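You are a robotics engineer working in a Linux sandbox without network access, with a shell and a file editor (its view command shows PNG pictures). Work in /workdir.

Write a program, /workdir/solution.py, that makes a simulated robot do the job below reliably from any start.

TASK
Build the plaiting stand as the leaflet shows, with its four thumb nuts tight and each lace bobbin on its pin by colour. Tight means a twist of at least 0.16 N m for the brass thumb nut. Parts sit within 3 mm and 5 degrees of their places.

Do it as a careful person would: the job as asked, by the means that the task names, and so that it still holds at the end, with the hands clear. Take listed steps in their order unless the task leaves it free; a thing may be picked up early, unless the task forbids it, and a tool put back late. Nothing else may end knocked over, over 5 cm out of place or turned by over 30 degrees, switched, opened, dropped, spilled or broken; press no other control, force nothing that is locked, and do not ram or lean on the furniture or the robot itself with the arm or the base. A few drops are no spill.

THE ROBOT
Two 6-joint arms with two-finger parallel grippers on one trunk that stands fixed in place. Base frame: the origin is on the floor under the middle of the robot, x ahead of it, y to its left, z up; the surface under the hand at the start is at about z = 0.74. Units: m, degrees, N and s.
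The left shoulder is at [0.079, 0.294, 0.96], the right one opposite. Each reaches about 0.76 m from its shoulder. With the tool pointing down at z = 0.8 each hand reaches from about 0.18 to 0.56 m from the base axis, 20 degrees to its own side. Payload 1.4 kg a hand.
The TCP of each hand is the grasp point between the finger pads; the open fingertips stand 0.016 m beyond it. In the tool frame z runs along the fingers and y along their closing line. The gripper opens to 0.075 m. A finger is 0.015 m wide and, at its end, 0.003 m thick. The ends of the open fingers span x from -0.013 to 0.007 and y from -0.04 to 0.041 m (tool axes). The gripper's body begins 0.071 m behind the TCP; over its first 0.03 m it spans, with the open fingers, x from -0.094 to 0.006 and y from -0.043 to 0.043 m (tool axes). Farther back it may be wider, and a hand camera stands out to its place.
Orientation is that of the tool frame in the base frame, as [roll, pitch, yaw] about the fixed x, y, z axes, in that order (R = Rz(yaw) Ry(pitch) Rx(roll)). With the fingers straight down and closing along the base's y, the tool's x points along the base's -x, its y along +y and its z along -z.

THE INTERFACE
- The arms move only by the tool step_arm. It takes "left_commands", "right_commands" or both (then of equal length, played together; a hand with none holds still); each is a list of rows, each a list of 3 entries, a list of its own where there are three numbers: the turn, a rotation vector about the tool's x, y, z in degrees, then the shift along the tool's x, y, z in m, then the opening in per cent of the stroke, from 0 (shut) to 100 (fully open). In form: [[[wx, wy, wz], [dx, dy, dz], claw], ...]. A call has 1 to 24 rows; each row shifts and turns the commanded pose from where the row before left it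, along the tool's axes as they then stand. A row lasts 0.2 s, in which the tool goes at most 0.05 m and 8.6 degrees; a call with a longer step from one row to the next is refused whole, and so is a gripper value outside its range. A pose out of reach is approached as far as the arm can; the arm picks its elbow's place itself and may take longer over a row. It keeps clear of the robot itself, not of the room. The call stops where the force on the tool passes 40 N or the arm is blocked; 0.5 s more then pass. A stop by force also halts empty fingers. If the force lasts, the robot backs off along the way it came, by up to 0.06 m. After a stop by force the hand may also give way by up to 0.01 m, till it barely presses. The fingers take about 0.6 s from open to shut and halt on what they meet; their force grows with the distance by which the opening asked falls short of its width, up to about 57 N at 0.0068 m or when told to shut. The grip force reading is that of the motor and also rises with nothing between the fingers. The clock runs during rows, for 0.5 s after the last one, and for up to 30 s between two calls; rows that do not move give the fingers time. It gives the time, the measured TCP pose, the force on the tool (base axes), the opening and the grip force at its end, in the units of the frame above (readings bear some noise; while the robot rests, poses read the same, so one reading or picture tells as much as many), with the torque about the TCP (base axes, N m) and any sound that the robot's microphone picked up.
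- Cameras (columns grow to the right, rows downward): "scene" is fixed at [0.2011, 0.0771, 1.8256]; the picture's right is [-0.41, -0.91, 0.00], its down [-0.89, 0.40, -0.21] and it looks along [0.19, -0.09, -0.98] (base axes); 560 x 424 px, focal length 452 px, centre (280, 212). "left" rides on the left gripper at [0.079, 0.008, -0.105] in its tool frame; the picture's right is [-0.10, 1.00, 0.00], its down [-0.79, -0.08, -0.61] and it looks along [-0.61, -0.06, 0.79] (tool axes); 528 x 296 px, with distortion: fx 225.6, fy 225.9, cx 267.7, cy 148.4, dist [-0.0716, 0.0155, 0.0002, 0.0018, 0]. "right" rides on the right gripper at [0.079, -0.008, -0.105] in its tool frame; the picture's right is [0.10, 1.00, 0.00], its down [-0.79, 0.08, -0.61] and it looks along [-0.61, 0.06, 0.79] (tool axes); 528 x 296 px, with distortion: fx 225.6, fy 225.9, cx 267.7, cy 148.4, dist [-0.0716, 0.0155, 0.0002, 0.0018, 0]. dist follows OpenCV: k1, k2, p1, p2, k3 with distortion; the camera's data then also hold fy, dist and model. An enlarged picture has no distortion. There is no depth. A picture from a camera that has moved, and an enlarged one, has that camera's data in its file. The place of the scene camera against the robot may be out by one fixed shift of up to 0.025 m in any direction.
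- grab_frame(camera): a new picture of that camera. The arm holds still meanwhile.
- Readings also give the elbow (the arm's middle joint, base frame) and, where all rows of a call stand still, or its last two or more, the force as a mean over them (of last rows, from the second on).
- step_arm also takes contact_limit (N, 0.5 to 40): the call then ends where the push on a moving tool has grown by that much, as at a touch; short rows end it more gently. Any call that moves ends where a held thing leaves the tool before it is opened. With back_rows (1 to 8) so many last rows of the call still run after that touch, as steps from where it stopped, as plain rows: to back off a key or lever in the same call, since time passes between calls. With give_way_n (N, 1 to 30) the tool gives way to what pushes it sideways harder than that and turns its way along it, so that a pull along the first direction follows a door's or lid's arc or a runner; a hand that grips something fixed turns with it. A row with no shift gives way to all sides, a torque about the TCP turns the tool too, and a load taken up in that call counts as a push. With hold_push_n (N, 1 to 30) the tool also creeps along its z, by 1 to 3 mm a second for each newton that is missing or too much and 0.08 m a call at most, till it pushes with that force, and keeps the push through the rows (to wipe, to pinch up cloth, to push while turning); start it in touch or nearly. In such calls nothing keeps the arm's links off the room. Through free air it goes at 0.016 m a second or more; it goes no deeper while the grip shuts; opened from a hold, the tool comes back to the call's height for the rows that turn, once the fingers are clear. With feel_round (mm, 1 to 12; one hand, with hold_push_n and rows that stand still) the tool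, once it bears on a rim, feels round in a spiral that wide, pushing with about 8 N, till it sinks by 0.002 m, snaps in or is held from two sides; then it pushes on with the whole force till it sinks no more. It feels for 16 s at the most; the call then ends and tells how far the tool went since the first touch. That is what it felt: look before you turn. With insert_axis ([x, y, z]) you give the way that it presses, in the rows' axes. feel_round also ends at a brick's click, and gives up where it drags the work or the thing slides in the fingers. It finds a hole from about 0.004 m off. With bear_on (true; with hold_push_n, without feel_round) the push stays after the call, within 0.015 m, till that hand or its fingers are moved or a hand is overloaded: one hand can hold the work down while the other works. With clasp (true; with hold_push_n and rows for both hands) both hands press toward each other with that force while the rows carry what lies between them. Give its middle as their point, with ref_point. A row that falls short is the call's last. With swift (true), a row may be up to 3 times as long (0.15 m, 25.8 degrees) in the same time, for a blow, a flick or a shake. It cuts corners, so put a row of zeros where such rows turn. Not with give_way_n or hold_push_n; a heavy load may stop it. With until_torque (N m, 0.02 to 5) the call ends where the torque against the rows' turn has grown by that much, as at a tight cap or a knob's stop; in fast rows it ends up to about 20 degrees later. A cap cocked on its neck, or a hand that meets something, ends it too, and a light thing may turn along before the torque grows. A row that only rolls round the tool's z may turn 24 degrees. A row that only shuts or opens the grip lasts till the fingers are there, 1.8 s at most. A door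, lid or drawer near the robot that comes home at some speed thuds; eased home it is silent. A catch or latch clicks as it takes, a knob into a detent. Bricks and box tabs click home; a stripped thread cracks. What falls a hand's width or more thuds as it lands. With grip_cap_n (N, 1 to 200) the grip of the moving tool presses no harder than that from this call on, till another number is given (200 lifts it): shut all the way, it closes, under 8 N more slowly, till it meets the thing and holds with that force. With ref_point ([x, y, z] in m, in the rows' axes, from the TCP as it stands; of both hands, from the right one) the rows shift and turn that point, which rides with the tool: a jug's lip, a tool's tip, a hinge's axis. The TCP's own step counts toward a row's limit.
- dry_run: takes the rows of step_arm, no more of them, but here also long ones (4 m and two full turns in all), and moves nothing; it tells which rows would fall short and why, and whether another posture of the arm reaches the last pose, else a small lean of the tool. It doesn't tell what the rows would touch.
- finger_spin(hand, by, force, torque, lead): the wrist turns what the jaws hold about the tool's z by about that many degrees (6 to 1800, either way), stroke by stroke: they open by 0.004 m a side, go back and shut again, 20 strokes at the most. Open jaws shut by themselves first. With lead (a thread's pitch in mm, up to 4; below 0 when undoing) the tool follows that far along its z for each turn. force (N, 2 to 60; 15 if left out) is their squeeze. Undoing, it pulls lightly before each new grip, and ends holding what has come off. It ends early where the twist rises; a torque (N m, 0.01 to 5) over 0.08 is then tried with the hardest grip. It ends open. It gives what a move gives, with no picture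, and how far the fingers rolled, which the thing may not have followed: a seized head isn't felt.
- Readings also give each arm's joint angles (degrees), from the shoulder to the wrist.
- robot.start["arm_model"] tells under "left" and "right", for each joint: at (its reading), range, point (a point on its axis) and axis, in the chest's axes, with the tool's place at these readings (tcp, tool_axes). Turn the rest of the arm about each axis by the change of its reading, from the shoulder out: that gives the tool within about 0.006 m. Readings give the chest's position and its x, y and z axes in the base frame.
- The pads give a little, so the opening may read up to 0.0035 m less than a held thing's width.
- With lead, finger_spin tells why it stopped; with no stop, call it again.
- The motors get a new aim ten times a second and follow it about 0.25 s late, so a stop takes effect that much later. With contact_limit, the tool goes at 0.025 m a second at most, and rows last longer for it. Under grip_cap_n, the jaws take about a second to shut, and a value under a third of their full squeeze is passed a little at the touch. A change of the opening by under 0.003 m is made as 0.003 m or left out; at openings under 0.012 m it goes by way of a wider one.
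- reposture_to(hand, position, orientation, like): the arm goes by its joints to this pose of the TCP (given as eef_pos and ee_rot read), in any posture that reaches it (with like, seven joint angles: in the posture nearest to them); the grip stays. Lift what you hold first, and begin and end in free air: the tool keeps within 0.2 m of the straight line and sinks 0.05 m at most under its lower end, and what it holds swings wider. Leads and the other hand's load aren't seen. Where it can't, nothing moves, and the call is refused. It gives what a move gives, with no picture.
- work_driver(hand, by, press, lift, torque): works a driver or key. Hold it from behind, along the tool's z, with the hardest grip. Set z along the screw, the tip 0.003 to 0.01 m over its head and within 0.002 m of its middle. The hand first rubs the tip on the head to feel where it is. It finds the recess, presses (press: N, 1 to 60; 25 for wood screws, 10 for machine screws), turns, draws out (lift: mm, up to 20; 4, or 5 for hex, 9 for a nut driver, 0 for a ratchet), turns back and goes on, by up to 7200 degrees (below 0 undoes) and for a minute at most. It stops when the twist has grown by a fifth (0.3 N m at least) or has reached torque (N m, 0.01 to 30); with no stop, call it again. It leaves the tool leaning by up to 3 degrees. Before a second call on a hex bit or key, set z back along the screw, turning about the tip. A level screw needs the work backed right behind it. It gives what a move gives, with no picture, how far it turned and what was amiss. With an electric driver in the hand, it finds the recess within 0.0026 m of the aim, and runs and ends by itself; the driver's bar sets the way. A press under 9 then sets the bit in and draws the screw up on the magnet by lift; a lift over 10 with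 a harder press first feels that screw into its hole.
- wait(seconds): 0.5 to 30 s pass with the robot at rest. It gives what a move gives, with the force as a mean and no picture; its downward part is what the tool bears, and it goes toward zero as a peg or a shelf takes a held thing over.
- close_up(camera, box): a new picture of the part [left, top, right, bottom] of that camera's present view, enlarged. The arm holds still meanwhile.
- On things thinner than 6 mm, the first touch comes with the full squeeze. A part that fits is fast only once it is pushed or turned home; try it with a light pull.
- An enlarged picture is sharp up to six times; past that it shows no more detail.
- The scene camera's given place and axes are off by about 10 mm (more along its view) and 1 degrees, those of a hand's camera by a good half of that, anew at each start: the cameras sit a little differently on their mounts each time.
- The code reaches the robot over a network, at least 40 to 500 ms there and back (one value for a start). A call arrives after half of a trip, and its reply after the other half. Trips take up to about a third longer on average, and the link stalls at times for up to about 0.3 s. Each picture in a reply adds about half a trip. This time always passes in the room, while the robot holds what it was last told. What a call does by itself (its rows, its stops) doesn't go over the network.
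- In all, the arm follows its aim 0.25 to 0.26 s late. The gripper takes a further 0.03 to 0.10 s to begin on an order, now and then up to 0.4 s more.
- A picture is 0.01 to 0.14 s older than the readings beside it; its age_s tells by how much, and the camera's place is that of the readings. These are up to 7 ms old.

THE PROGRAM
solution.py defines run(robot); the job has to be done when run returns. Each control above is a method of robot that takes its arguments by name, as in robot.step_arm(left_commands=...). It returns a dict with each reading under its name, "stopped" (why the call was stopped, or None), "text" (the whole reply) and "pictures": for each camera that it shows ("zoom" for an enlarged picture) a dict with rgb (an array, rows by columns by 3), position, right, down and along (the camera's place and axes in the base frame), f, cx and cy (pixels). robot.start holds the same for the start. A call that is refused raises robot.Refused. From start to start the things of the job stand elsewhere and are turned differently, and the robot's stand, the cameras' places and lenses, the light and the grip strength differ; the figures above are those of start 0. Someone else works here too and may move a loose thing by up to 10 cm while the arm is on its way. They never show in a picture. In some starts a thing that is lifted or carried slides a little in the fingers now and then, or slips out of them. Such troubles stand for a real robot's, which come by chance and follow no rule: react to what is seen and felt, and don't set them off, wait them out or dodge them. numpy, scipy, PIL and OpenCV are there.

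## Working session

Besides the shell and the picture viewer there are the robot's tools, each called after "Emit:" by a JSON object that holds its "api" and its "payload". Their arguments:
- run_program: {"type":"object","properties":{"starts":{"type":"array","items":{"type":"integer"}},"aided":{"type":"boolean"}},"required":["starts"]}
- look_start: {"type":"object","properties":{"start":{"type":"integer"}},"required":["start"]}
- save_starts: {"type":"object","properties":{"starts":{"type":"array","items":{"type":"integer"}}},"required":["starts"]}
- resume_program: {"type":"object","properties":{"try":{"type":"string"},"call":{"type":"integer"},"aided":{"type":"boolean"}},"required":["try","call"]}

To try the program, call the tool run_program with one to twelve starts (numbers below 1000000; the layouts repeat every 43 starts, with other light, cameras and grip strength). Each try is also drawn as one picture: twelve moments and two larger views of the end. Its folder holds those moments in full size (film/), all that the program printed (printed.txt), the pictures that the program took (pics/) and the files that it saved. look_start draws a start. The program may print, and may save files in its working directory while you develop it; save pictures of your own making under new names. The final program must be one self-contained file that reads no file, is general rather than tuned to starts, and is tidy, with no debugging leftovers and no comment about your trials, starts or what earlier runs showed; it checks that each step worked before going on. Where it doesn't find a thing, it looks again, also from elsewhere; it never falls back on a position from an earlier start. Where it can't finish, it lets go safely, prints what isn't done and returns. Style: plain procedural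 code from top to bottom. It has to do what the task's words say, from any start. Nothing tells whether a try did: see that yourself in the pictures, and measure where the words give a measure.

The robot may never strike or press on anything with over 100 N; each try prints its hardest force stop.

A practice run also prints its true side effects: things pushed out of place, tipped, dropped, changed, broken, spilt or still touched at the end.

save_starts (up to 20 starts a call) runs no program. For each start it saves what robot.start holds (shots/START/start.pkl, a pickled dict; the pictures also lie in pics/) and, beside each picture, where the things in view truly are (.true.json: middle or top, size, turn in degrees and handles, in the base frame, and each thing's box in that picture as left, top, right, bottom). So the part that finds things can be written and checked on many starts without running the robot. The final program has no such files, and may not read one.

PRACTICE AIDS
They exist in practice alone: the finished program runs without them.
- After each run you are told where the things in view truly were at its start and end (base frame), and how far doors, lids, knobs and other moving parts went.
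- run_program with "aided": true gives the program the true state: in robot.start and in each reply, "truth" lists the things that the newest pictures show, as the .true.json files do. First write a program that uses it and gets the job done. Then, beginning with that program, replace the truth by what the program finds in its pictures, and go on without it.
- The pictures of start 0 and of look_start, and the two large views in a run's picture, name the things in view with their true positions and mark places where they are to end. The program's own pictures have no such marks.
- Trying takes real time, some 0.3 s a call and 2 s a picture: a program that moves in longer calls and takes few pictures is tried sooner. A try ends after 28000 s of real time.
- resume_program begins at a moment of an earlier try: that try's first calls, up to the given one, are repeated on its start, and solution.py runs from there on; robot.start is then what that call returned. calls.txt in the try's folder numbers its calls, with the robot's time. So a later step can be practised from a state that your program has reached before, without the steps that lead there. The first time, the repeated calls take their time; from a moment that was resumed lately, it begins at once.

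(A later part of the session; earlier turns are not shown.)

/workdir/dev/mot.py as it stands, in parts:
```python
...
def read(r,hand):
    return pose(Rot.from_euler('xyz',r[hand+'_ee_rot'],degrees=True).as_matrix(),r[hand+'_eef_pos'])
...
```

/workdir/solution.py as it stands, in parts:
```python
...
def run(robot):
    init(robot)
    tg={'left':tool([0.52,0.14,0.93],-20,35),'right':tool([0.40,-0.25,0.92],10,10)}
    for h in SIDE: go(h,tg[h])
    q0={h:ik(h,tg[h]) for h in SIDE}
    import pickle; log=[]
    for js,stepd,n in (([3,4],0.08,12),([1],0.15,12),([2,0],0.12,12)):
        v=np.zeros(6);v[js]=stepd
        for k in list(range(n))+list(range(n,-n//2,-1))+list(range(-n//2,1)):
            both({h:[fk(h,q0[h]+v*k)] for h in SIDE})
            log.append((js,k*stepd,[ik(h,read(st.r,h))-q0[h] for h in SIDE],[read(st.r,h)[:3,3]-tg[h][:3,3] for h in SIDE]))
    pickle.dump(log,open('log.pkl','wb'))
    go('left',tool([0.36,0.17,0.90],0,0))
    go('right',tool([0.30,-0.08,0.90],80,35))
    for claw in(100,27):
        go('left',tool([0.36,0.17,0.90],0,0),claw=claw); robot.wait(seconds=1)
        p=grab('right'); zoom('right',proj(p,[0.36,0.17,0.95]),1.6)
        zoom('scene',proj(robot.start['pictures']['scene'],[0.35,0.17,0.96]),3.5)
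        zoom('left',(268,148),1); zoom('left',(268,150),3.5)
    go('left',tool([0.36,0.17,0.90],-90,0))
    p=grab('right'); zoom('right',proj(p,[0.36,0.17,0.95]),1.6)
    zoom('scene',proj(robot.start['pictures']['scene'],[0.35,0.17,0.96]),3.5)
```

View /tmp/a.png

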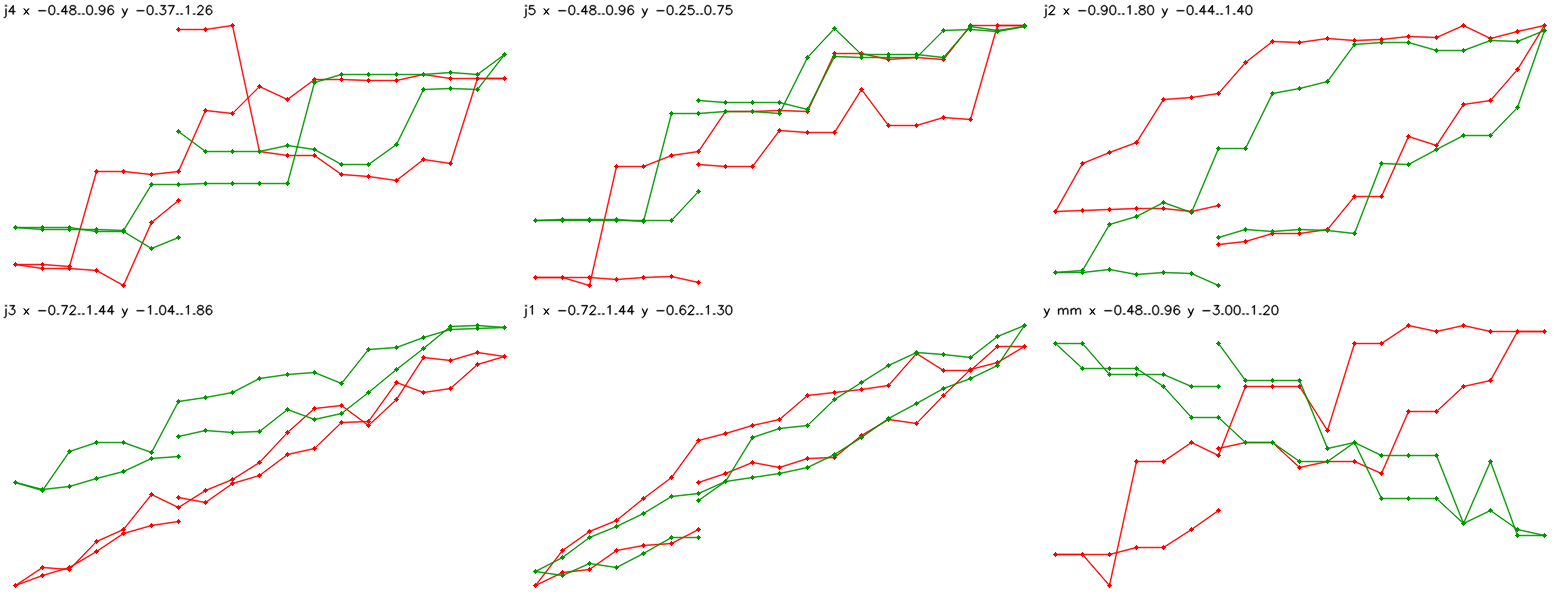

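View /tmp/b.png

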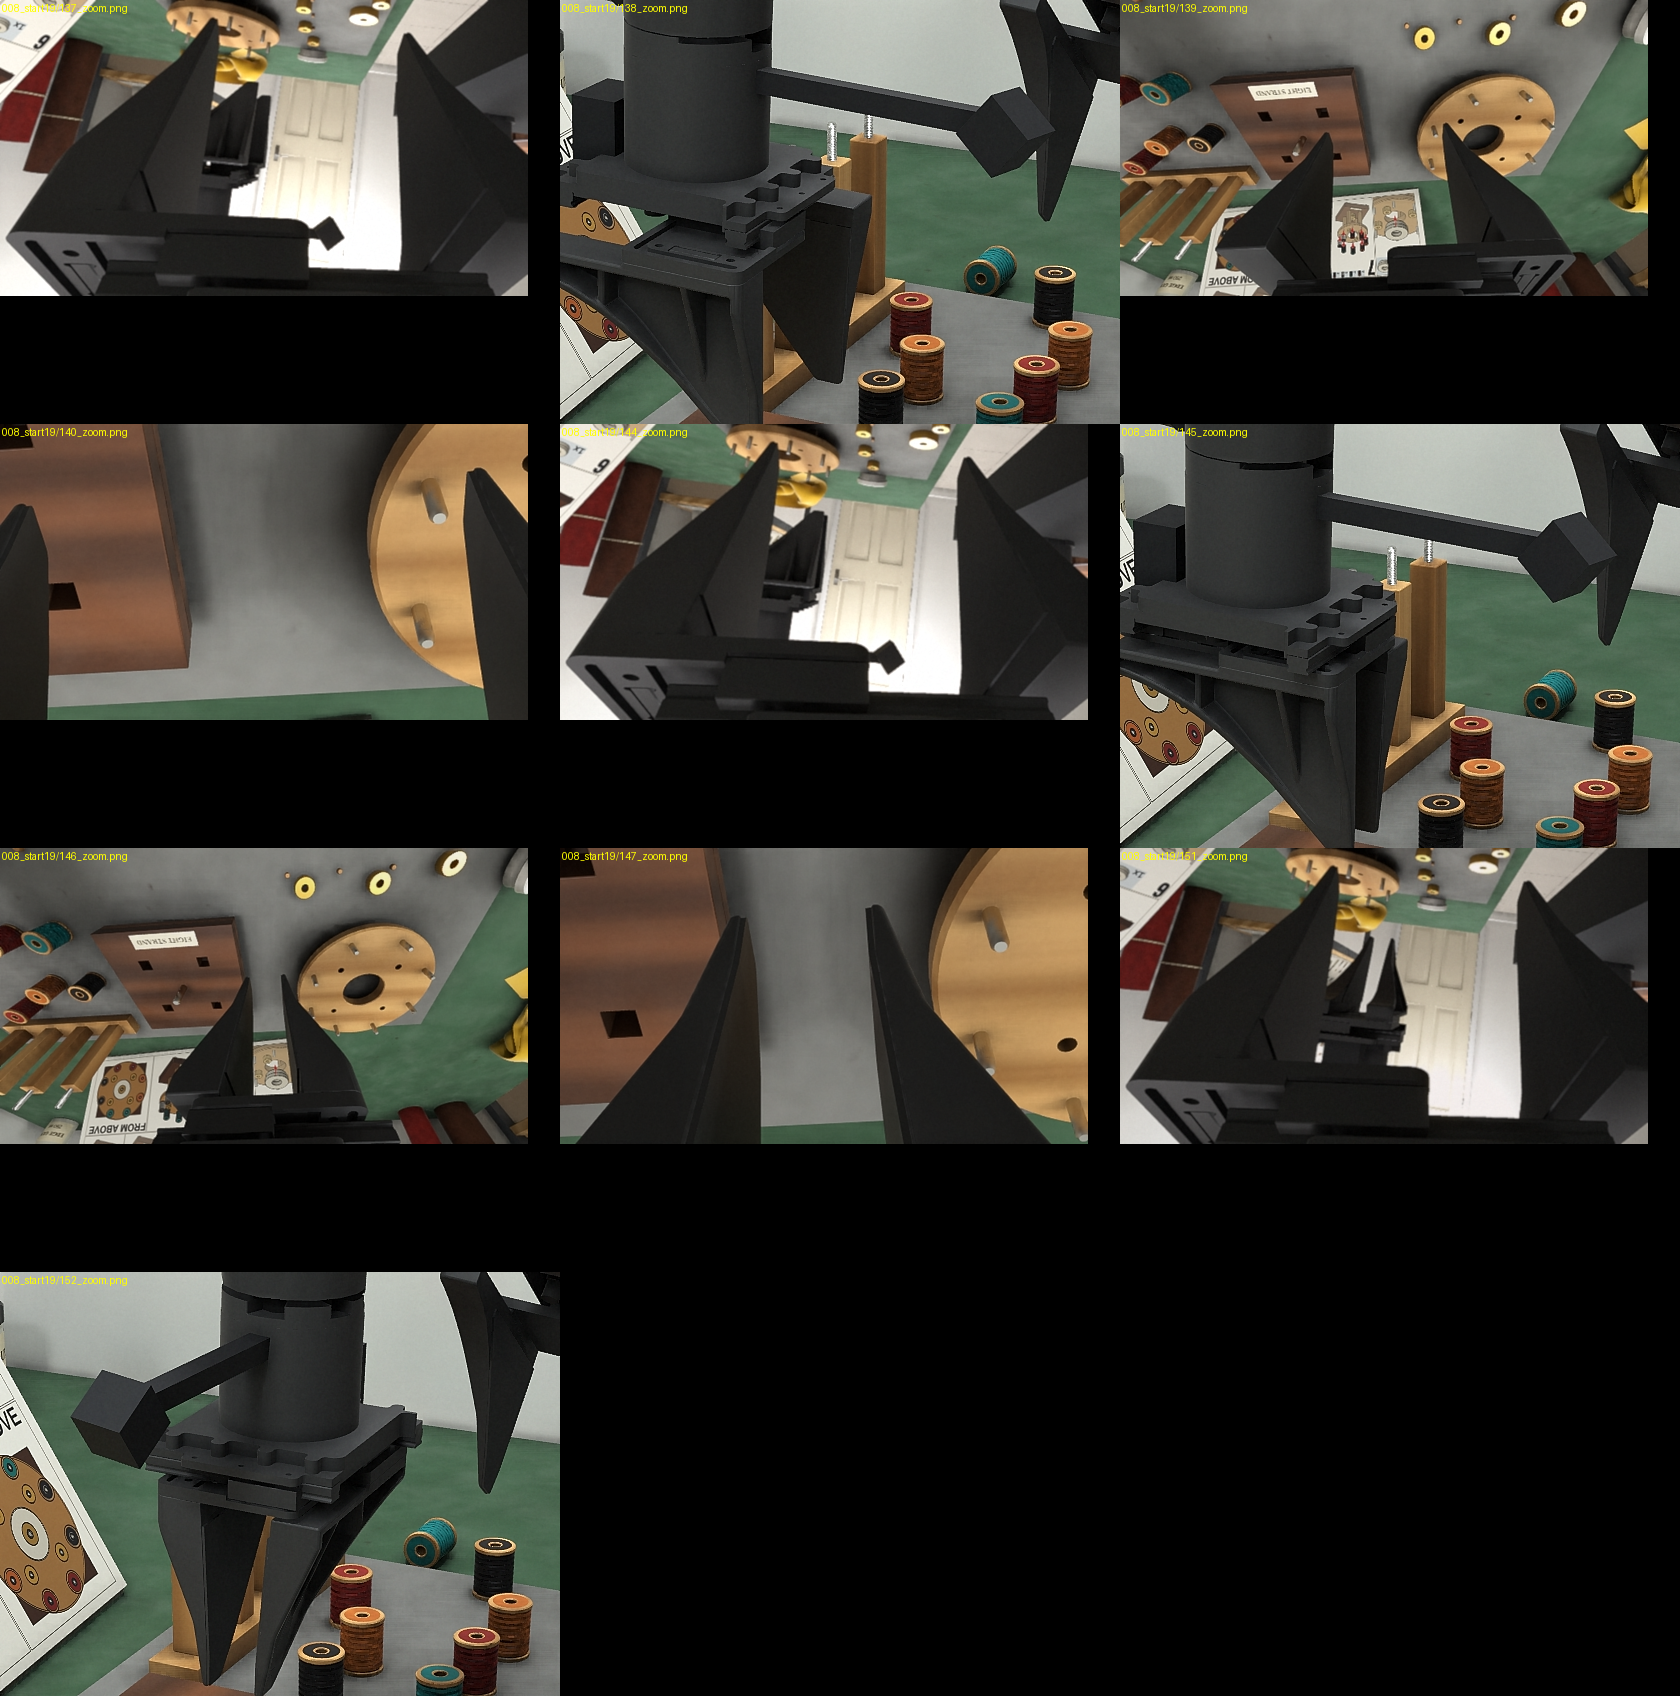

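```bash
mkdir -p /workdir/src; cd /workdir/src; cat > a_base.py <<'EOF'
"""Builds the plaiting stand: weights, legs, top, thumb nuts, lace guide and bobbins.

Every part is found by fitting its outline to the hand cameras' pictures. The arms are first
calibrated on the stand's foot. While one hand sets a part, the other watches from the side.
Poses are 4 x 4 matrices in the base frame; shapes are written in millimetres.
"""
import itertools
from types import SimpleNamespace as Record

import cv2
import numpy as np
from scipy.optimize import least_squares
from scipy.spatial import ConvexHull
from scipy.spatial.transform import Rotation

MM = 0.001
DEG = np.pi / 180
UP = np.array([0.0, 0.0, 1.0])
DOWN = np.diag([-1.0, 1.0, -1.0])
SIDE = {"left": 1.0, "right": -1.0}
OTHER = {"left": "right", "right": "left"}

S = Record()    # what is known of the stand and the loose parts
ARM = {}        # what is known of each arm


class Trouble(Exception):
    """A step did not work."""


# ---------------------------------------------------------------- poses

def pose(R=np.eye(3), p=(0, 0, 0)):
    T = np.eye(4)
    T[:3, :3], T[:3, 3] = R, p
    return T


def shift(x=0.0, y=0.0, z=0.0):
    return pose(p=(x, y, z))


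def rx(a):
    c, s = np.cos(a * DEG), np.sin(a * DEG)
    return np.array([[1, 0, 0], [0, c, -s], [0, s, c]])


def ry(a):
    c, s = np.cos(a * DEG), np.sin(a * DEG)
    return np.array([[c, 0, s], [0, 1, 0], [-s, 0, c]])


def rz(a):
    c, s = np.cos(a * DEG), np.sin(a * DEG)
    return np.array([[c, -s, 0], [s, c, 0], [0, 0, 1]])


def turn(w):
    return cv2.Rodrigues(np.array(w, float))[0]


def rotvec(R):
    return Rotation.from_matrix(R).as_rotvec()


def inv(T):
    return pose(T[:3, :3].T, -T[:3, :3].T @ T[:3, 3])


def act(T, P):
    return np.asarray(P, float) @ T[:3, :3].T + T[:3, 3]


def nudge(T, d):
    """T shifted by d[:3] and turned by d[3:] about its own origin, in base axes."""
    return pose(turn(d[3:]) @ T[:3, :3], T[:3, 3] + d[:3])


def gap(A, B):
    """The nudge that takes B to A."""
    return np.r_[A[:3, 3] - B[:3, 3], rotvec(A[:3, :3] @ B[:3, :3].T)]


def length(v):
    return float(np.linalg.norm(v))


def heading(v):
    return np.arctan2(v[1], v[0]) / DEG


def lean(T):
    return np.arccos(np.clip(T[2, 2], -1, 1)) / DEG


def tool_pose(p, yaw=0.0, tilt=0.0):
    """Fingers down, then tilted to point away along the heading yaw."""
    return pose(rz(yaw) @ ry(-tilt) @ DOWN, p)


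# ---------------------------------------------------------------- kinematics

LIMITS = np.array([[-148, 173], [-88, 118], [22, 175], [-88, 88], [2, 178], [-118, 118.0]])
UPPER_ARM, FOREARM, WRIST, HAND = 0.264, np.array([0.245, 0, 0.06]), 0.074, np.array([0.044, 0, 0.1663])


def chain(hand, q):
    """Elbow, wrist and tool pose for the joint angles q."""
    s = SIDE[hand]
    R = rz(-s * q[0])
    shoulder = ARM[hand].base + 0.02 * R[:, 0]
    R = R @ ry(q[1])
    elbow = shoulder + UPPER_ARM * R[:, 2]
    R = R @ ry(q[2] - 90)
    wrist = elbow + R @ FOREARM
    R = R @ ry(q[3] - 90)
    p = wrist - WRIST * R[:, 2]
    R = R @ rx(s * (q[4] - 90)) @ rz(s * q[5]) @ DOWN
    return elbow, wrist, pose(R, p + R @ HAND)


def forward(hand, q):
    return chain(hand, q)[2]


def joints(hand, T):
    """Joint angles for the tool pose T; beyond its reach the arm is taken as stretched."""
    s = SIDE[hand]
    w = T[:3, 3] - T[:3, :3] @ HAND - ARM[hand].base
    swing = heading(w)
    M = rz(-swing) @ T[:3, :3] @ DOWN
    pitch = np.arctan2(M[0, 2], M[2, 2]) / DEG
    roll = -np.arcsin(np.clip(M[1, 2], -1, 1)) / DEG
    spin = heading((ry(pitch) @ rx(roll)).T @ M[:, 0])
    r = np.hypot(w[0], w[1]) - 0.02 + WRIST * np.sin(pitch * DEG)
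    z = w[2] + WRIST * np.cos(pitch * DEG)
    a, b, d = UPPER_ARM, length(FOREARM), max(np.hypot(r, z), 0.02)
    q2 = (np.arctan2(r, z) - np.arccos(np.clip((a * a + d * d - b * b) / (2 * a * d), -1, 1))) / DEG
    q3 = 180 - np.arccos(np.clip((a * a + b * b - d * d) / (2 * a * b), -1, 1)) / DEG + heading(FOREARM[[0, 2]])
    return np.array([-s * swing, q2, q3, pitch - q2 - q3 + 180, 90 + s * roll, s * spin])


def room(hand, T):
    """Degrees left to the nearest joint limit at the tool pose T; below zero out of reach."""
    q = joints(hand, T) - ARM[hand].offset
    return min((q - LIMITS[:, 0]).min(), (LIMITS[:, 1] - q).min())


def bearing(hand, p):
    return heading(np.asarray(p)[:2] - ARM[hand].base[:2])


# ---------------------------------------------------------------- moving the arms

STICTION = np.array([0.15, 0.5, 0.3, 0.2, 0.15, 0.2])   # degrees by which each joint trails its aim
STROKE = 0.075


def note(reply):
    """Takes over the readings of a reply."""
    S.reply = reply
    for hand, arm in ARM.items():
        R = Rotation.from_euler("xyz", reply[hand + "_ee_rot"], degrees=True).as_matrix()
        arm.read = joints(hand, pose(R, reply[hand + "_eef_pos"]))
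        arm.gap = reply[hand + "_finger_gap"]
    return reply


def tool(hand):
    return forward(hand, ARM[hand].read + ARM[hand].offset)


def camera(hand):
    return tool(hand) @ ARM[hand].mount


def row(A, B, opening):
    D = inv(A) @ B
    return [(rotvec(D[:3, :3]) / DEG).tolist(), D[:3, 3].tolist(), float(np.clip(100 * opening / STROKE, 0, 100))]


def drive(hand, path, opening=None, **options):
    """Plays tool poses as rows, each joint led by its stiction. Returns why it stopped, if it did."""
    arm = ARM[hand]
    if opening is not None:
        arm.opening = opening
    last, aims, way = arm.read, [], np.zeros(6)
    for T in path:
        q = joints(hand, T) - arm.offset
        step = q - last
        if np.abs(step).max() > 1e-6:
            way = np.clip(step / (0.1 * np.abs(step).max() + 0.02), -1, 1)
        aims.append(q + STICTION * way)
        last = q
    rows, before = [], forward(hand, arm.aim)
    for q in aims:
        for T in line(before, forward(hand, q), 0.048, 8.3):
            rows.append(row(before, T, arm.opening))
            before = T
    for first in range(0, len(rows), 24):
        stopped = note(S.robot.step_arm(**{hand + "_commands": rows[first:first + 24]}, **options))["stopped"]
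        if stopped:
            print("   stop:", hand, stopped)  #DBG
            arm.aim = arm.read.copy()
            return stopped
    aim = aims[-1] + 0.3 * np.abs(way) * (arm.read + STICTION * way - aims[-1])
    arm.aim = np.clip(aim, arm.read - STICTION - 0.6, arm.read + STICTION + 0.6)
    return None


def line(A, B, step=0.045, twist=8.0):
    d = gap(B, A)
    n = int(max(1, np.ceil(length(d[:3]) / step), np.ceil(length(d[3:]) / (twist * DEG))))
    return [nudge(A, d * k / n) for k in range(1, n + 1)]


def eased(A, B, step=0.04, twist=7.0):
    """A straight way whose last rows slow down."""
    path = line(A, B, step, twist)
    before = path[-2] if len(path) > 1 else A
    return path[:-1] + [nudge(before, gap(B, before) * 0.7), B]


def stand_still(hand, rows=1, opening=None, **options):
    arm = ARM[hand]
    if opening is not None:
        arm.opening = opening
    still = [row(np.eye(4), np.eye(4), arm.opening)] * rows
    return note(S.robot.step_arm(**{hand + "_commands": still}, **options))


def settle(hand, goal, across=1.0 * MM, upright=2.0 * MM, tries=5, point=np.zeros(3)):
    """Repeats a small move until the point of the tool is near enough to where goal puts it."""
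    for _ in range(tries):
        miss = act(tool(hand), point) - act(goal, point)
        if length(miss[:2]) < across and abs(miss[2]) < upright and length(gap(tool(hand), goal)[3:]) < 1.2 * DEG:
            return True
        drive(hand, [goal])
    return False
EOF
cat > b_vision.py <<'EOF'


# ---------------------------------------------------------------- shapes
# A shape is a list of pieces (form, weight, numbers). Pieces with a weight are looked for as edges
# in pictures; rods, boxes and hulls are solid, and hide what lies behind them.

def ring(r, z, x=0, y=0, w=1.0):
    return [("ring", w, x * MM, y * MM, z * MM, r * MM)]


def rod(r, z0, z1, x=0, y=0, w=1.0):
    return [("rod", w, x * MM, y * MM, z0 * MM, z1 * MM, r * MM)]


def edge(a, b, w=1.0):
    return [("edge", w, np.array(a) * MM, np.array(b) * MM)]


def frame(hx, hy, z, x=0, y=0, w=1.0):
    c = [(x + hx, y + hy, z), (x - hx, y + hy, z), (x - hx, y - hy, z), (x + hx, y - hy, z)]
    return sum((edge(c[i], c[i - 1], w) for i in range(4)), [])


def box(hx, hy, z0, z1, x=0, y=0):
    return [("box", 0, x * MM, y * MM, z0 * MM, z1 * MM, hx * MM, hy * MM)]


def hull(points):
    return [("hull", 0, np.unique(ConvexHull(np.array(points) * MM).equations.round(6), axis=0))]


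def outline(shape, eye, step):
    """Points along the shape's edges as seen from eye, with their directions and weights."""
    P, D, W = [], [], []
    for form, w, *a in shape:
        if not w:
            continue
        if form == "ring":
            x, y, z, r = a
            n = max(8, int(2 * np.pi * r / step))
            t = (np.arange(n) + 0.5) * 2 * np.pi / n
            P.append(np.column_stack([x + r * np.cos(t), y + r * np.sin(t), np.full(n, z)]))
            D.append(np.column_stack([-np.sin(t), np.cos(t), 0 * t]))
        elif form == "edge":
            span = a[1] - a[0]
            n = max(1, int(length(span) / step))
            P.append(a[0] + np.outer(np.arange(1, n + 1) / (n + 1), span))
            D.append(np.tile(span / length(span), (n, 1)))
        else:
            x, y, z0, z1, r = a
            v = eye - [x, y, z0]
            n = max(1, int((z1 - z0) * length(v[:2]) / length(v) / step))
            t = np.arctan2(v[1], v[0]) + np.repeat([-1, 1], n) * np.arccos(r / max(r, length(v[:2])))
            z = np.tile(z0 + (z1 - z0) * np.arange(1, n + 1) / (n + 1), 2)
            P.append(np.column_stack([x + r * np.cos(t), y + r * np.sin(t), z]))
            D.append(np.tile(UP, (2 * n, 1)))
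        W.append(np.full(len(P[-1]), w))
    return np.vstack(P), np.vstack(D), np.concatenate(W)


def hidden(shape, eye, P, grow):
    """Which of the points P the shape's solids, grown a little, hide from eye."""
    out = np.zeros(len(P), bool)
    d = eye - P + 1e-9
    for form, _, *a in shape:
        if form == "hull":
            rate = d @ a[0][:, :3].T
            t = (grow - a[0][:, 3] - P @ a[0][:, :3].T) / rate
            lo, hi = np.where(rate < 0, t, 0).max(1), np.where(rate > 0, t, 1).min(1)
        elif form in ("rod", "box"):
            q = P - [a[0], a[1], 0]
            ends = [((a[2] - grow - q[:, 2]) / d[:, 2], (a[3] + grow - q[:, 2]) / d[:, 2])]
            if form == "box":
                ends += [((-a[4 + k] - grow - q[:, k]) / d[:, k], (a[4 + k] + grow - q[:, k]) / d[:, k]) for k in (0, 1)]
            else:
                flat = (d[:, :2] ** 2).sum(1)
                mid = -(q[:, :2] * d[:, :2]).sum(1) / flat
                half = np.sqrt(np.maximum(mid ** 2 - ((q[:, :2] ** 2).sum(1) - (a[4] + grow) ** 2) / flat, 0))
                ends.append((mid - half, mid + half))
            lo, hi = np.min(ends, 1).max(0), np.max(ends, 1).min(0)
        else:
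            continue
        out |= np.minimum(hi, 1) > np.maximum(lo, 0)
    return out


# ---------------------------------------------------------------- pictures and edge fitting

def snap(hand, target, width):
    """An enlarged picture that shows about width metres round the point target."""
    arm = ARM[hand]
    p = act(inv(camera(hand)), target)
    xy = p[:2] / max(p[2], 0.02)
    lens = S.robot.start["pictures"][hand]
    r2 = min(xy @ xy, 2.0)
    middle = xy * (1 + lens["dist"][0] * r2 + lens["dist"][1] * r2 * r2) * lens["f"] + [lens["cx"], lens["cy"]]
    size = np.array(lens["rgb"].shape[1::-1], float)
    half = size / 2 * np.clip(width / max(p[2], 0.02) * lens["f"] / size[0], 1 / 6, 1)
    middle = np.clip(middle, half, size - half)
    corners = np.round(np.r_[middle - half, middle + half]).astype(int).tolist()
    got = S.robot.close_up(camera=hand, box=corners)["pictures"]["zoom"]
    hands = [(gripper(ARM[h].gap), tool(h)) for h in ARM]
    return Record(img=got["rgb"].astype(np.float32), f=got["f"], c=np.array([got["cx"], got["cy"]]) - 0.5,
                  hand=hand, read=arm.read.copy(), eye=camera(hand), hands=hands, fields={})


def pixels(pic, P):
    Q = act(inv(pic.eye), P)
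    return Q[..., :2] / np.maximum(Q[..., 2:], 1e-3) * pic.f + pic.c


def inside(pic, uv, rim=3):
    return ((uv > rim) & (uv < np.array(pic.img.shape[1::-1]) - 1 - rim)).all(-1)


def sample(img, uv):
    flat = np.asarray(uv, np.float32).reshape(-1, 2)
    padded = np.vstack([flat, np.zeros((-len(flat) % 256, 2), np.float32)])
    out = cv2.remap(img, padded.reshape(-1, 256, 2), None, cv2.INTER_LINEAR, borderMode=cv2.BORDER_REPLICATE)
    return out.reshape(len(padded), -1)[:len(flat)].reshape(*uv.shape[:-1], -1)


def unhidden(pic, X, others):
    ok = np.ones(len(X), bool)
    for shape, T in others:
        back = inv(T)
        ok[ok] = ~hidden(shape, act(back, pic.eye[:3, 3]), act(back, X[ok]), 0.7 * MM)
    return ok


def visible(shape, T, pic, spacing, others, rim=3):
    """The shape's edge points that the picture shows: places, pixels, normals and weights."""
    eye = act(inv(T), pic.eye[:3, 3])
    P, D, W = outline(shape, eye, spacing * length(eye) / pic.f)
    X = act(T, P)
    uv = pixels(pic, X)
    ok = inside(pic, uv, rim)
    ok[ok] = ~hidden(shape, eye, P[ok], -0.15 * MM)
    ok[ok] = unhidden(pic, X[ok], others)
    t = pixels(pic, X[ok] + 1e-4 * D[ok] @ T[:3, :3].T) - uv[ok]
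    n = np.column_stack([-t[:, 1], t[:, 0]]) / (np.linalg.norm(t, axis=1)[:, None] + 1e-9)
    return X[ok], uv[ok], n, W[ok]


def edge_field(pic, blur):
    """Local edge direction as a doubled angle, of about unit size on clear edges."""
    if blur not in pic.fields:
        g = cv2.GaussianBlur(pic.img, (0, 0), 0.8)
        gx, gy = cv2.Sobel(g, -1, 1, 0) / 8, cv2.Sobel(g, -1, 0, 1) / 8
        xx, yy, xy = (gx * gx).sum(2), (gy * gy).sum(2), (gx * gy).sum(2)
        F = np.dstack([xx - yy, 2 * xy]) / (xx + yy + (1.5 + 0.03 * g.mean(2)) ** 2)[..., None]
        F = cv2.GaussianBlur(F, (0, 0), blur) * np.sqrt(1 + 0.4 * blur ** 2)
        F /= np.maximum(1, np.linalg.norm(F, axis=2))[..., None]
        F[[0, -1]] = F[:, [0, -1]] = 0
        pic.fields[blur] = F.astype(np.float32)
    return pic.fields[blur]


def grid(half, step, a=(1, 0, 0), b=(0, 1, 0)):
    k = np.arange(-int(half / step), int(half / step) + 1) * step
    return (k[:, None, None] * np.array(a, float) + k[None, :, None] * np.array(b, float)).reshape(-1, 3)


def scan(shape, T, pic, shifts, blur, others=(), spacing=6):
    """How well the outline lies on the picture's edges, for each shift of the pose T."""
    X, _, n, W = visible(shape, T, pic, spacing, others, -20)
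    if len(X) < 8:
        return np.zeros(len(shifts))
    want = np.column_stack([n[:, 0] ** 2 - n[:, 1] ** 2, 2 * n[:, 0] * n[:, 1]]) * (W / W.sum())[:, None]
    Q = act(inv(pic.eye), X).astype(np.float32)[None] + (shifts @ pic.eye[:3, :3]).astype(np.float32)[:, None]
    got = sample(edge_field(pic, blur), Q[..., :2] / Q[..., 2:] * np.float32(pic.f) + pic.c.astype(np.float32))
    return got.reshape(len(shifts), -1) @ want.ravel().astype(np.float32)


def find_edges(pic, uv, n, reach):
    """For each point: how far along its normal the best edge lies, and how clear that is."""
    k = np.arange(-int(reach) - 3, int(reach) + 4)
    along = np.array([-1.5, 0, 1.5])[:, None] * np.column_stack([n[:, 1], -n[:, 0]])[:, None, None]
    P = sample(pic.img, uv[:, None, None] + k[:, None, None] * n[:, None, None] + along).mean(2)
    g = np.linalg.norm(2 * (P[:, 3:-1] - P[:, 1:-3]) + P[:, 4:] - P[:, :-4], axis=2) / 8
    k, a, b, c = k[3:-3], g[:, :-2], g[:, 1:-1], g[:, 2:]
    score = np.where((b >= a) & (b > c), np.sqrt(b) * np.exp(-(k / reach) ** 2), 0)
    i, j = np.arange(len(uv)), score.argmax(1)
    a, b, c = a[i, j], b[i, j], c[i, j]
    clear = b * b / (b * b + (1.5 + 0.02 * P.mean((1, 2))) ** 2)
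    return k[j] + np.clip(0.5 * (a - c) / np.minimum(a - 2 * b + c, -1e-6), -0.5, 0.5), clear * (score[i, j] > 0)


def fit(shape, T, pics, doubt, reaches=(6, 4, 3, 2), others=(), prior=None):
    """Moves the pose T till the outline lies on the pictures' edges.

    doubt is how far, in mm and degrees along and about the base axes, the pose may be from prior.
    Returns the pose and the share of the outline that was found."""
    prior = T if prior is None else prior
    trust = np.diag((np.asarray(doubt) * np.repeat([MM, DEG], 3)) ** -2.0)
    for reach in reaches:
        J, miss, weight, total = [], [], [], 0.0
        for pic in pics:
            X, uv, n, W = visible(shape, T, pic, 4, list(others) + pic.hands)
            if len(X):
                off, clear = find_edges(pic, uv, n, reach)
                Q = act(inv(pic.eye), X)
                g = np.column_stack([n, -(n * Q[:, :2]).sum(1) / Q[:, 2]]) * (pic.f / Q[:, 2:]) @ pic.eye[:3, :3].T
                J.append(np.hstack([g, np.cross(X - T[:3, 3], g)]))
                miss.append(off)
                weight.append(W * clear)
                total += W.sum()
        if total < 8:
            return T, 0.0
        J, miss, weight, d = np.vstack(J), np.concatenate(miss), np.concatenate(weight), np.zeros(6)
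        pull = trust @ gap(prior, T)
        for scale in np.maximum(reach / np.array([1, 1.5, 2, 3, 3]), 1.0):
            w = weight / (1 + ((miss - J @ d) / scale) ** 2) ** 2 / (1.5 * scale) ** 2
            d = np.linalg.solve(J.T @ (J * w[:, None]) + trust, J.T @ (w * miss) + pull)
        T = nudge(T, d)
    return T, float(weight @ np.exp(-0.5 * (miss - J @ d) ** 2) / total)


def peaks(scores, shifts, count, apart):
    """The best shifts that lie at least apart from each other."""
    scores, out = scores.copy(), []
    for _ in range(count):
        i = scores.argmax()
        if scores[i] <= 0:
            break
        out.append((float(scores[i]), shifts[i]))
        scores[np.linalg.norm(shifts - shifts[i], axis=1) < apart] = 0
    return out


def locate(shape, T, pics, doubt, reach, others=()):
    """Searches reach metres round the pose T across the first picture, then fits in all."""
    pic = pics[0]
    ray = T[:3, 3] - pic.eye[:3, 3]
    pixel = length(ray) / pic.f
    a = np.cross(ray, pic.eye[:3, 1])
    a /= length(a)
    blur = 2.0 if reach < 50 * pixel else 3.0
    shifts = grid(reach, max(blur * pixel, reach / 30), a, np.cross(ray, a) / length(ray))
    scores = scan(shape, T, pic, shifts, blur, list(others) + pic.hands)
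    best = T, 0.0
    for score, d in peaks(scores, shifts, 3, 6 * pixel):
        if score > 0.7 * scores.max():
            got = fit(shape, shift(*d) @ T, pics, doubt, (10, 7, 5, 3, 2, 2), others)
            best = max(best, got, key=lambda g: g[1])
    return best
EOF
cat > c_shapes.py <<'EOF'


# ---------------------------------------------------------------- the gripper and the parts

FINGER = [(16, -8, 7, 3), (-2, -20, 7, 8), (-30, -46, 7, 21), (-62, -94, 7, 24)]   # z, x from and to, thickness
FINGER_HULLS = [hull([(x, y, z) for z, x0, x1, t in FINGER[i:i + 2] for x in (x0, x1) for y in (0, t)])[0][2]
                for i in range(len(FINGER) - 1)]
BODY = box(52, 50, -101, -60, -43) + rod(32, -200, -101, -44)


def gripper(opening):
    shape = list(BODY)
    for side, planes in itertools.product((1, -1), FINGER_HULLS):
        moved = planes * [1, side, 1, 1]
        moved[:, 3] -= planes[:, 1] * opening / 2
        shape.append(("hull", 0, moved))
    return shape


CORNERS = [(34, 34), (-34, 34), (-34, -34), (34, -34)]
PINS = [(72 * np.cos(a * DEG), 72 * np.sin(a * DEG)) for a in np.arange(22.5, 360, 45)]
FOOT_Z = 0.779
BARE_FOOT = (frame(74.7, 74.7, -0.3, w=0.5) + box(75, 75, -22, -0.3) + rod(3.5, 0, 36, w=0.5)
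             + sum((frame(6.4, 6.4, 0, x, y) for x, y in CORNERS), []))
LABEL = frame(8, 35, 0, -63)
FOOT = BARE_FOOT + LABEL
EOF
cat > d_calib.py <<'EOF'


# ---------------------------------------------------------------- calibrating the arms on the foot

def begin(robot):
    S.robot = robot
    for hand in SIDE:
        base = np.array(robot.start["arm_model"][hand]["point"][0]) * [1, 1, 0] + robot.start["chest position"]
        ARM[hand] = Record(base=base, offset=np.zeros(6), opening=STROKE, part=None, views=[])
    note(robot.start)
    for hand, arm in ARM.items():
        lens = robot.start["pictures"][hand]
        u, _, v = np.linalg.svd(np.column_stack([lens["right"], lens["down"], lens["along"]]))
        arm.mount = arm.given_mount = inv(tool(hand)) @ pose(u @ v, lens["position"])
        arm.aim = arm.read.copy()


def adjust():
    """Joint offsets, camera mounts and the foot's place that best explain all views of the foot."""
    spread = np.r_[np.tile([1, 1.5, 2.5, 2.5, 2, 3, 4 * MM, 4 * MM, 4 * MM, 0.5 * DEG, 0.5 * DEG, 0.5 * DEG], 2),
                   0.1, 0.1, 1.0]

    def unpack(x):
        x = x * spread
        for hand, own in zip(SIDE, (x[:12], x[12:24])):
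            ARM[hand].offset = own[:6]
            ARM[hand].mount = ARM[hand].given_mount @ nudge(np.eye(4), own[6:])
        return nudge(S.foot, np.r_[x[24:26], 0, 0, 0, x[26]])

    def misses(x):
        foot = unpack(x)
        seen = [gap(forward(hand, read + arm.offset) @ arm.mount @ X, foot) / np.repeat([MM, 0.2 * DEG], 3)
                for hand, arm in ARM.items() for read, X in arm.views]
        return np.concatenate([x] + [m / np.sqrt(np.sqrt(1 + m @ m / 12)) for m in seen])

    S.foot = unpack(least_squares(misses, np.zeros(27), max_nfev=15).x)


def view_pose(hand, target, yaw, tilt, distance, rise=14.0):
    """A tool pose whose camera sees target from distance, rise degrees clear of the fingertips."""
    T = tool_pose(np.zeros(3), yaw, tilt)
    eye = T @ ARM[hand].mount
    ray = eye[:3, :3] @ [0, -np.sin(rise * DEG), np.cos(rise * DEG)]
    return shift(*(target - distance * ray - eye[:3, 3])) @ T


def search_foot(pic):
    """The foot's pose in a wide picture, if it is there."""
    found = []
    centre = pic.eye[:3, 3] + pic.eye[:3, :3] @ [0, -0.2, 1] * 0.3
    for x, y, yaw, z in itertools.product((-0.07, 0.07), (-0.14, 0, 0.14), range(0, 90, 6), (-0.015, 0.015)):
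        T, shifts = pose(rz(yaw), (centre[0] + x, centre[1] + y, FOOT_Z + z)), grid(0.07, 0.005)
        scores = scan(BARE_FOOT, T, pic, shifts, 3.0, spacing=7)
        found.append((scores.max(), shift(*shifts[scores.argmax()]) @ T))
    best = None, 0.0
    for _, T in sorted(found, key=lambda f: -f[0])[:8]:
        T, _ = fit(BARE_FOOT, T, [pic], [20, 20, 20, 4, 4, 6], (10, 8, 6, 4, 3))
        for quarter in range(4):
            got = fit(FOOT, T @ pose(rz(90 * quarter)), [pic], [20, 20, 20, 4, 4, 6], (4, 3, 2))
            best = max(best, got, key=lambda g: g[1])
    print("search_foot", best[1])  #DBG
    return best[0] if best[1] > 0.7 else None


def view_foot(hand, reach, width):
    """Fits the foot in a new picture and, if it is clear, adds that view to the calibration."""
    pic = snap(hand, S.foot[:3, 3], width)
    best = S.foot, 0.0
    for yaw, far in itertools.product((0, -5, 5), (0, -0.05, 0.05)):
        start = nudge(S.foot, np.r_[(S.foot[:3, 3] - pic.eye[:3, 3]) * far, 0, 0, yaw * DEG])
        best = max(best, locate(FOOT, start, [pic], [20, 20, 20, 5, 5, 5], reach), key=lambda g: g[1])
        if best[1] > 0.85:
            break
    print("view_foot", hand, round(best[1], 2), np.round(gap(best[0], S.foot) / np.repeat([MM, DEG], 3), 1))  #DBG
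    show("foot", [pic], [(FOOT, best[0])])  #DBG
    if best[1] > 0.75:
        ARM[hand].views.append((pic.read, inv(pic.eye) @ best[0]))
        adjust()
    return best[1] > 0.75
EOF
cat > dbg.py <<'EOF'
import os, pickle, time  #DBG
np.set_printoptions(precision=4, suppress=True, linewidth=200)  #DBG
SHOWN = [0]  #DBG
def overlay(pic, items, others=(), scale=1):  #DBG
    im = cv2.resize(np.clip(pic.img, 0, 255).astype(np.uint8), None, fx=scale, fy=scale, interpolation=cv2.INTER_CUBIC)  #DBG
    for k, (m, T) in enumerate(items):  #DBG
        rest = [it for j, it in enumerate(items) if j != k]  #DBG
        for u, v in visible(m, T, pic, 5, rest + list(others) + pic.hands)[1]:  #DBG
            cv2.circle(im, (int(((u + .5) * scale - .5) * 16), int(((v + .5) * scale - .5) * 16)), 8, [(0, 255, 255), (255, 0, 255), (0, 255, 0)][k % 3], -1, cv2.LINE_AA, 4)  #DBG
    return im  #DBG
def show(tag, pics, items, others=()):  #DBG
    os.makedirs("dbg", exist_ok=True); SHOWN[0] += 1  #DBG
    cv2.imwrite(f"dbg/{SHOWN[0]:03d}_{tag}.jpg", np.hstack([overlay(p, items, others) for p in pics])[..., ::-1], [cv2.IMWRITE_JPEG_QUALITY, 90])  #DBG
    pickle.dump(dict(pics=[{**vars(p), "img": p.img.astype(np.uint8), "fields": {}} for p in pics], items=items, others=list(others)), open(f"dbg/{SHOWN[0]:03d}_{tag}.pkl", "wb"))  #DBG
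    print(f"   [{SHOWN[0]:03d}_{tag} t={S.reply['time_s']}]")  #DBG
EOF
cat > build.py <<'EOF'
import sys,glob,os
os.chdir('/workdir/src')
files=sorted(glob.glob('[a-z]_*.py'))
final='final' in sys.argv
src=''.join(open(f).read() for f in files)
extra=[a for a in sys.argv[1:] if a.endswith('.py')]
if final: src=''.join(l for l in src.splitlines(True) if '#DBG' not in l)
else: src+='\n\n'+open('dbg.py').read()+''.join('\n\n'+open(e).read() for e in extra)
compile(src,'solution.py','exec')
open('/workdir/solution.py','w').write(src)
if not final: open('/workdir/dev/sol.py','w').write(src)
print(len(src.splitlines()),'lines')
EOF
cat > x1.py.txt <<'EOF'
EOF
rm x1.py.txt; mkdir -p exp; cat > exp/photo.py <<'EOF'
def go(hand,T,opening=None): drive(hand,eased(tool(hand),T),opening)
def quick_calibrate():
    go('left',tool_pose([0.42,0.08,0.98],-20,10))
    pic=snap('left',act(camera('left'),[0,-0.08,0.3]),0.5)
    T=search_foot(pic)
    S.foot=pose(rz(heading(T[:3,0])),[*T[:2,3],FOOT_Z])
    ARM['left'].views.append((pic.read,inv(pic.eye)@T)); adjust()
    for hand in SIDE:
        for dy,tilt,dist in ((0,15,0.32),(45,5,0.25),(40,30,0.3),(0,30,0.24),(-40,30,0.3),(-45,5,0.25),(0,0,0.22)):
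            for extra,more in itertools.product((0,0.04,0.08),(0,10,20)):
                T=view_pose(hand,S.foot[:3,3],bearing(hand,S.foot[:3,3])+dy,tilt+more,dist+extra)
                if room(hand,T)>5 and T[2,3]>(0.86 if hand=='left' else 0.93): break
            else: continue
            go(hand,T)
            view_foot(hand,0.05 if not ARM[hand].views else 0.02,0.36 if not ARM[hand].views else 0.3)
        go(hand,tool_pose([0.25,0.42*SIDE[hand],0.98]))
    print(S.foot[:3,3],heading(S.foot[:3,0]))
    for hand in SIDE: print(hand,ARM[hand].offset,gap(ARM[hand].mount,ARM[hand].given_mount)/np.repeat([MM,DEG],3))
def run(robot):
    begin(robot)
    quick_calibrate()
    T={}
    for t in robot.start['truth']: T.setdefault(t['name'],[]).append(np.array(t['centre']))
    foot=T['plaiting stand foot'][0]
    def session(name,hand,p,width,views,dist=0.17,rise=18):
        pics=[]
        for dy,tilt in views:
            X=view_pose(hand,p,bearing(hand,p)+dy,tilt,dist,rise)
            if room(hand,X)<3: print('skip',name,dy,tilt); continue
            if not pics: go(hand,pose(tool(hand)[:3,:3],[*tool(hand)[:2,3],0.95])); go(hand,shift(-0.03,0,0.95-X[2,3])@X)
            go(hand,X); print(name,np.round(gap(tool(hand),X)[:3]/MM,1)); pics.append(snap(hand,p,width))
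        show(name,pics,[])
    V=((0,0),(35,15),(0,30),(-35,15))
    session('pin','left',foot+[0,0,0.015],0.08,V,0.2,14)
    session('hole','left',foot+[-0.034,0.034,-0.005],0.07,V,0.22,14)
    session('corner','left',foot+[-0.075,0.075,-0.015],0.10,((0,30),(0,15)),0.22,10)
    top=T['round stand top'][0]
    session('top','left',top,0.26,V,0.24)
    session('toppin','left',top+[-0.066,-0.028,0.0],0.08,V,0.2)
    session('guide','left',T['white lace guide'][0],0.12,V,0.2,14)
    session('nut','left',foot+[-0.115,0.25,-0.024],0.2,V[:1],0.2)
    session('weight','right',T['brass counterweight'][1],0.08,V,0.2,14)
    session('bobbin','right',T['teal lace bobbin'][1],0.08,V,0.2,14)
    session('stud','right',T['stand leg'][1]+[0,0,0.05],0.08,V,0.18)
    session('leg','right',T['stand leg'][1],0.26,((0,30),(-25,35),(25,35)),0.26,10)
    for o in (0.075,0.038,0.02):
        go('right',tool_pose([0.33,-0.1,0.93],0,0),o); stand_still('right',3)
        show('fingers',[snap('right',tool('right')[:3,3],0.3),snap('right',tool('right')[:3,3],0.1)],[])
    for yaw in (0,-45,60):
        go('right',tool_pose([0.33,-0.1,0.9],yaw,0),0.038)
        go('left',view_pose('left',np.array([0.33,-0.1,0.93]),-75,40,0.3,16))
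        show('side',[snap('left',tool('right')[:3,3]+[0,0,0.03],0.3)],[])
EOF
python3 build.py exp/photo.py
```

```text
661 lines
```

Emit:
{"api": "run_program", "payload": {"starts": [17], "aided": true}}

```text
start 17: the program ran to its end; ended at 184 s after 145 calls; force stops 0; side effects: none; picture: runs/009_start17/film.png
truly, at the start (base frame, m): plaiting stand foot middle [0.445, 0.065, 0.784], turned -90.0 degrees; brass counterweight middle [0.259, -0.048, 0.76], turned 125.0 degrees; brass counterweight middle [0.322, -0.097, 0.76], turned -17.0 degrees; stand leg middle [0.53, -0.08, 0.823], turned -90.0 degrees; stand leg middle [0.53, -0.132, 0.823], turned -90.0 degrees; stand leg middle [0.53, -0.184, 0.823], turned -90.0 degrees; stand leg middle [0.53, -0.236, 0.823], turned -90.0 degrees; round stand top middle [0.47, 0.295, 0.784], turned -90.0 degrees; white lace guide middle [0.3, 0.12, 0.764], turned -90.0 degrees; red lace bobbin middle [0.375, -0.127, 0.771], turned -90.0 degrees; red lace bobbin middle [0.445, -0.184, 0.771], turned -90.0 degrees; black lace bobbin middle [0.454, -0.054, 0.771], turned 41.0 degrees; black lace bobbin middle [0.395, -0.335, 0.757], turned 179.0 degrees; teal lace bobbin middle [0.449, -0.288, 0.771], turned 92.0 degrees; teal lace bobbin middle [0.375, -0.07, 0.771], turned -90.0 degrees; orange lace bobbin middle [0.351, -0.173, 0.771], turned 96.0 degrees
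truly, at the end (base frame, m): plaiting stand foot middle [0.445, 0.065, 0.784], turned -90.0 degrees; brass counterweight middle [0.259, -0.048, 0.76], turned 125.0 degrees; brass counterweight middle [0.322, -0.097, 0.76], turned -17.0 degrees; stand leg middle [0.53, -0.08, 0.823], turned -90.0 degrees; stand leg middle [0.53, -0.132, 0.823], turned -90.0 degrees; stand leg middle [0.53, -0.184, 0.823], turned -90.0 degrees; stand leg middle [0.53, -0.236, 0.823], turned -90.0 degrees; round stand top middle [0.47, 0.295, 0.784], turned -90.0 degrees; white lace guide middle [0.3, 0.12, 0.764], turned -90.0 degrees; red lace bobbin middle [0.375, -0.127, 0.771], turned -90.0 degrees; red lace bobbin middle [0.445, -0.184, 0.771], turned -90.0 degrees; black lace bobbin middle [0.454, -0.054, 0.771], turned 41.0 degrees; black lace bobbin middle [0.395, -0.335, 0.757], turned 179.0 degrees; teal lace bobbin middle [0.449, -0.288, 0.771], turned 92.0 degrees; teal lace bobbin middle [0.375, -0.07, 0.771], turned -90.0 degrees; orange lace bobbin middle [0.351, -0.173, 0.771], turned 96.0 degrees
search_foot 0.9222958356823554
view_foot left 0.85 [ 1.4  4.1  1.1 -0.5  0.3  0.2]
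   [001_foot t=4.2]
view_foot left 0.91 [-3.3  2.7 -1.5  0.   0.1 -0.2]
   [002_foot t=7.7]
view_foot left 0.82 [ 0.4  0.8  3.3 -0.6 -0.2  0.1]
   [003_foot t=9.7]
view_foot left 0.82 [-1.1  1.2  0.7  0.  -0.   0.3]
   [004_foot t=13.0]
view_foot left 0.88 [-1.9 -0.4 -0.4 -0.1 -0.3  0.2]
   [005_foot t=16.1]
view_foot left 0.89 [-1.8 -0.2 -0.1  0.1 -0.  -0.2]
   [006_foot t=18.3]
view_foot left 0.87 [-1.2  0.2 -0.1 -0.   0.1 -0.2]
   [007_foot t=21.2]
view_foot right 0.91 [ 5.2  3.4 14.   0.1 -1.8 -2.9]
   [008_foot t=27.2]
view_foot right 0.85 [ 5.4 -5.2  0.4 -0.2 -0.2 -0.2]
   [009_foot t=30.1]
view_foot right 0.85 [ 0.6 -2.1  0.2  0.2 -0.  -0.2]
   [010_foot t=32.9]
view_foot right 0.81 [ 0.3 -2.9  2.6  0.2  0.2 -0.2]
   [011_foot t=36.7]
view_foot right 0.85 [ 1.7 -1.2  0.4 -0.2  0.1 -0.1]
   [012_foot t=39.6]
view_foot right 0.92 [-0.2  1.1 -0.4  0.1 -0.2  0.1]
   [013_foot t=43.3]
[0.4398 0.0667 0.779 ] -0.5526008948586932
left [ 0.2138 -0.2851  1.4001 -0.1846  0.2282 -5.2938] [ 5.7852 -1.1901  2.3339  0.2801 -0.2511  0.2009]
right [-0.5309  0.1739  1.4555  0.2753 -1.7427 -3.1769] [-1.4611 -3.899   5.6701 -0.0507 -0.4528  0.0453]
pin [3.2 2.5 1.3]
pin [ 2.5  3.3 -2.8]
pin [2.1 3.2 0.1]
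pin [1.3 1.7 1.8]
   [014_pin t=59.6]
hole [0.9 0.2 1.7]
hole [ 0.7  0.7 -0.6]
hole [0.4 0.9 1. ]
hole [-0.8  0.2 -0.6]
   [015_hole t=71.2]
corner [ 0.2 -0.7  0.3]
corner [ 0.2 -1.2 -0.4]
   [016_corner t=77.9]
top [-0.6 -0.8  1.7]
top [-0.4 -0.3 -1.6]
top [-0.2  0.6 -0.3]
top [ 0.2 -0.7  0.4]
   [017_top t=89.8]
toppin [ 1.  -1.3  1.6]
toppin [-0.1 -0.3 -1.1]
toppin [0.4 0.3 1. ]
toppin [ 0.4  0.1 -0.8]
   [018_toppin t=101.6]
guide [1.  2.5 1.1]
guide [-0.2 -1.1  0.3]
guide [ 0.4 -0.6  0.6]
guide [-0.7  0.5 -1.5]
   [019_guide t=113.7]
nut [-0.2 -1.   0.2]
   [020_nut t=119.9]
weight [2.  0.5 0.5]
weight [-0.6 -1.2 -0.6]
weight [-0.1 -0.7  0.1]
weight [-0.2 -0.4  0.1]
   [021_weight t=132.0]
bobbin [1.1 0.6 0.5]
bobbin [-0.8  0.6 -1.8]
bobbin [-1.1  0.6 -0. ]
bobbin [ 0.2  0.6 -0.2]
   [022_bobbin t=144.1]
skip stud 0 0
stud [1.3 2.6 2.8]
stud [-3.3 -2.6 -5.6]
skip stud -35 15
   [023_stud t=151.8]
leg [-3.2 -1.2 -1.1]
leg [-0.6 -2.  -0.1]
leg [-2.1 -0.2 -0.3]
   [024_leg t=160.3]
   [025_fingers t=164.4]
   [026_fingers t=167.2]
   [027_fingers t=169.9]
   [028_side t=174.9]
   [029_side t=178.5]
   [030_side t=183.6]
```

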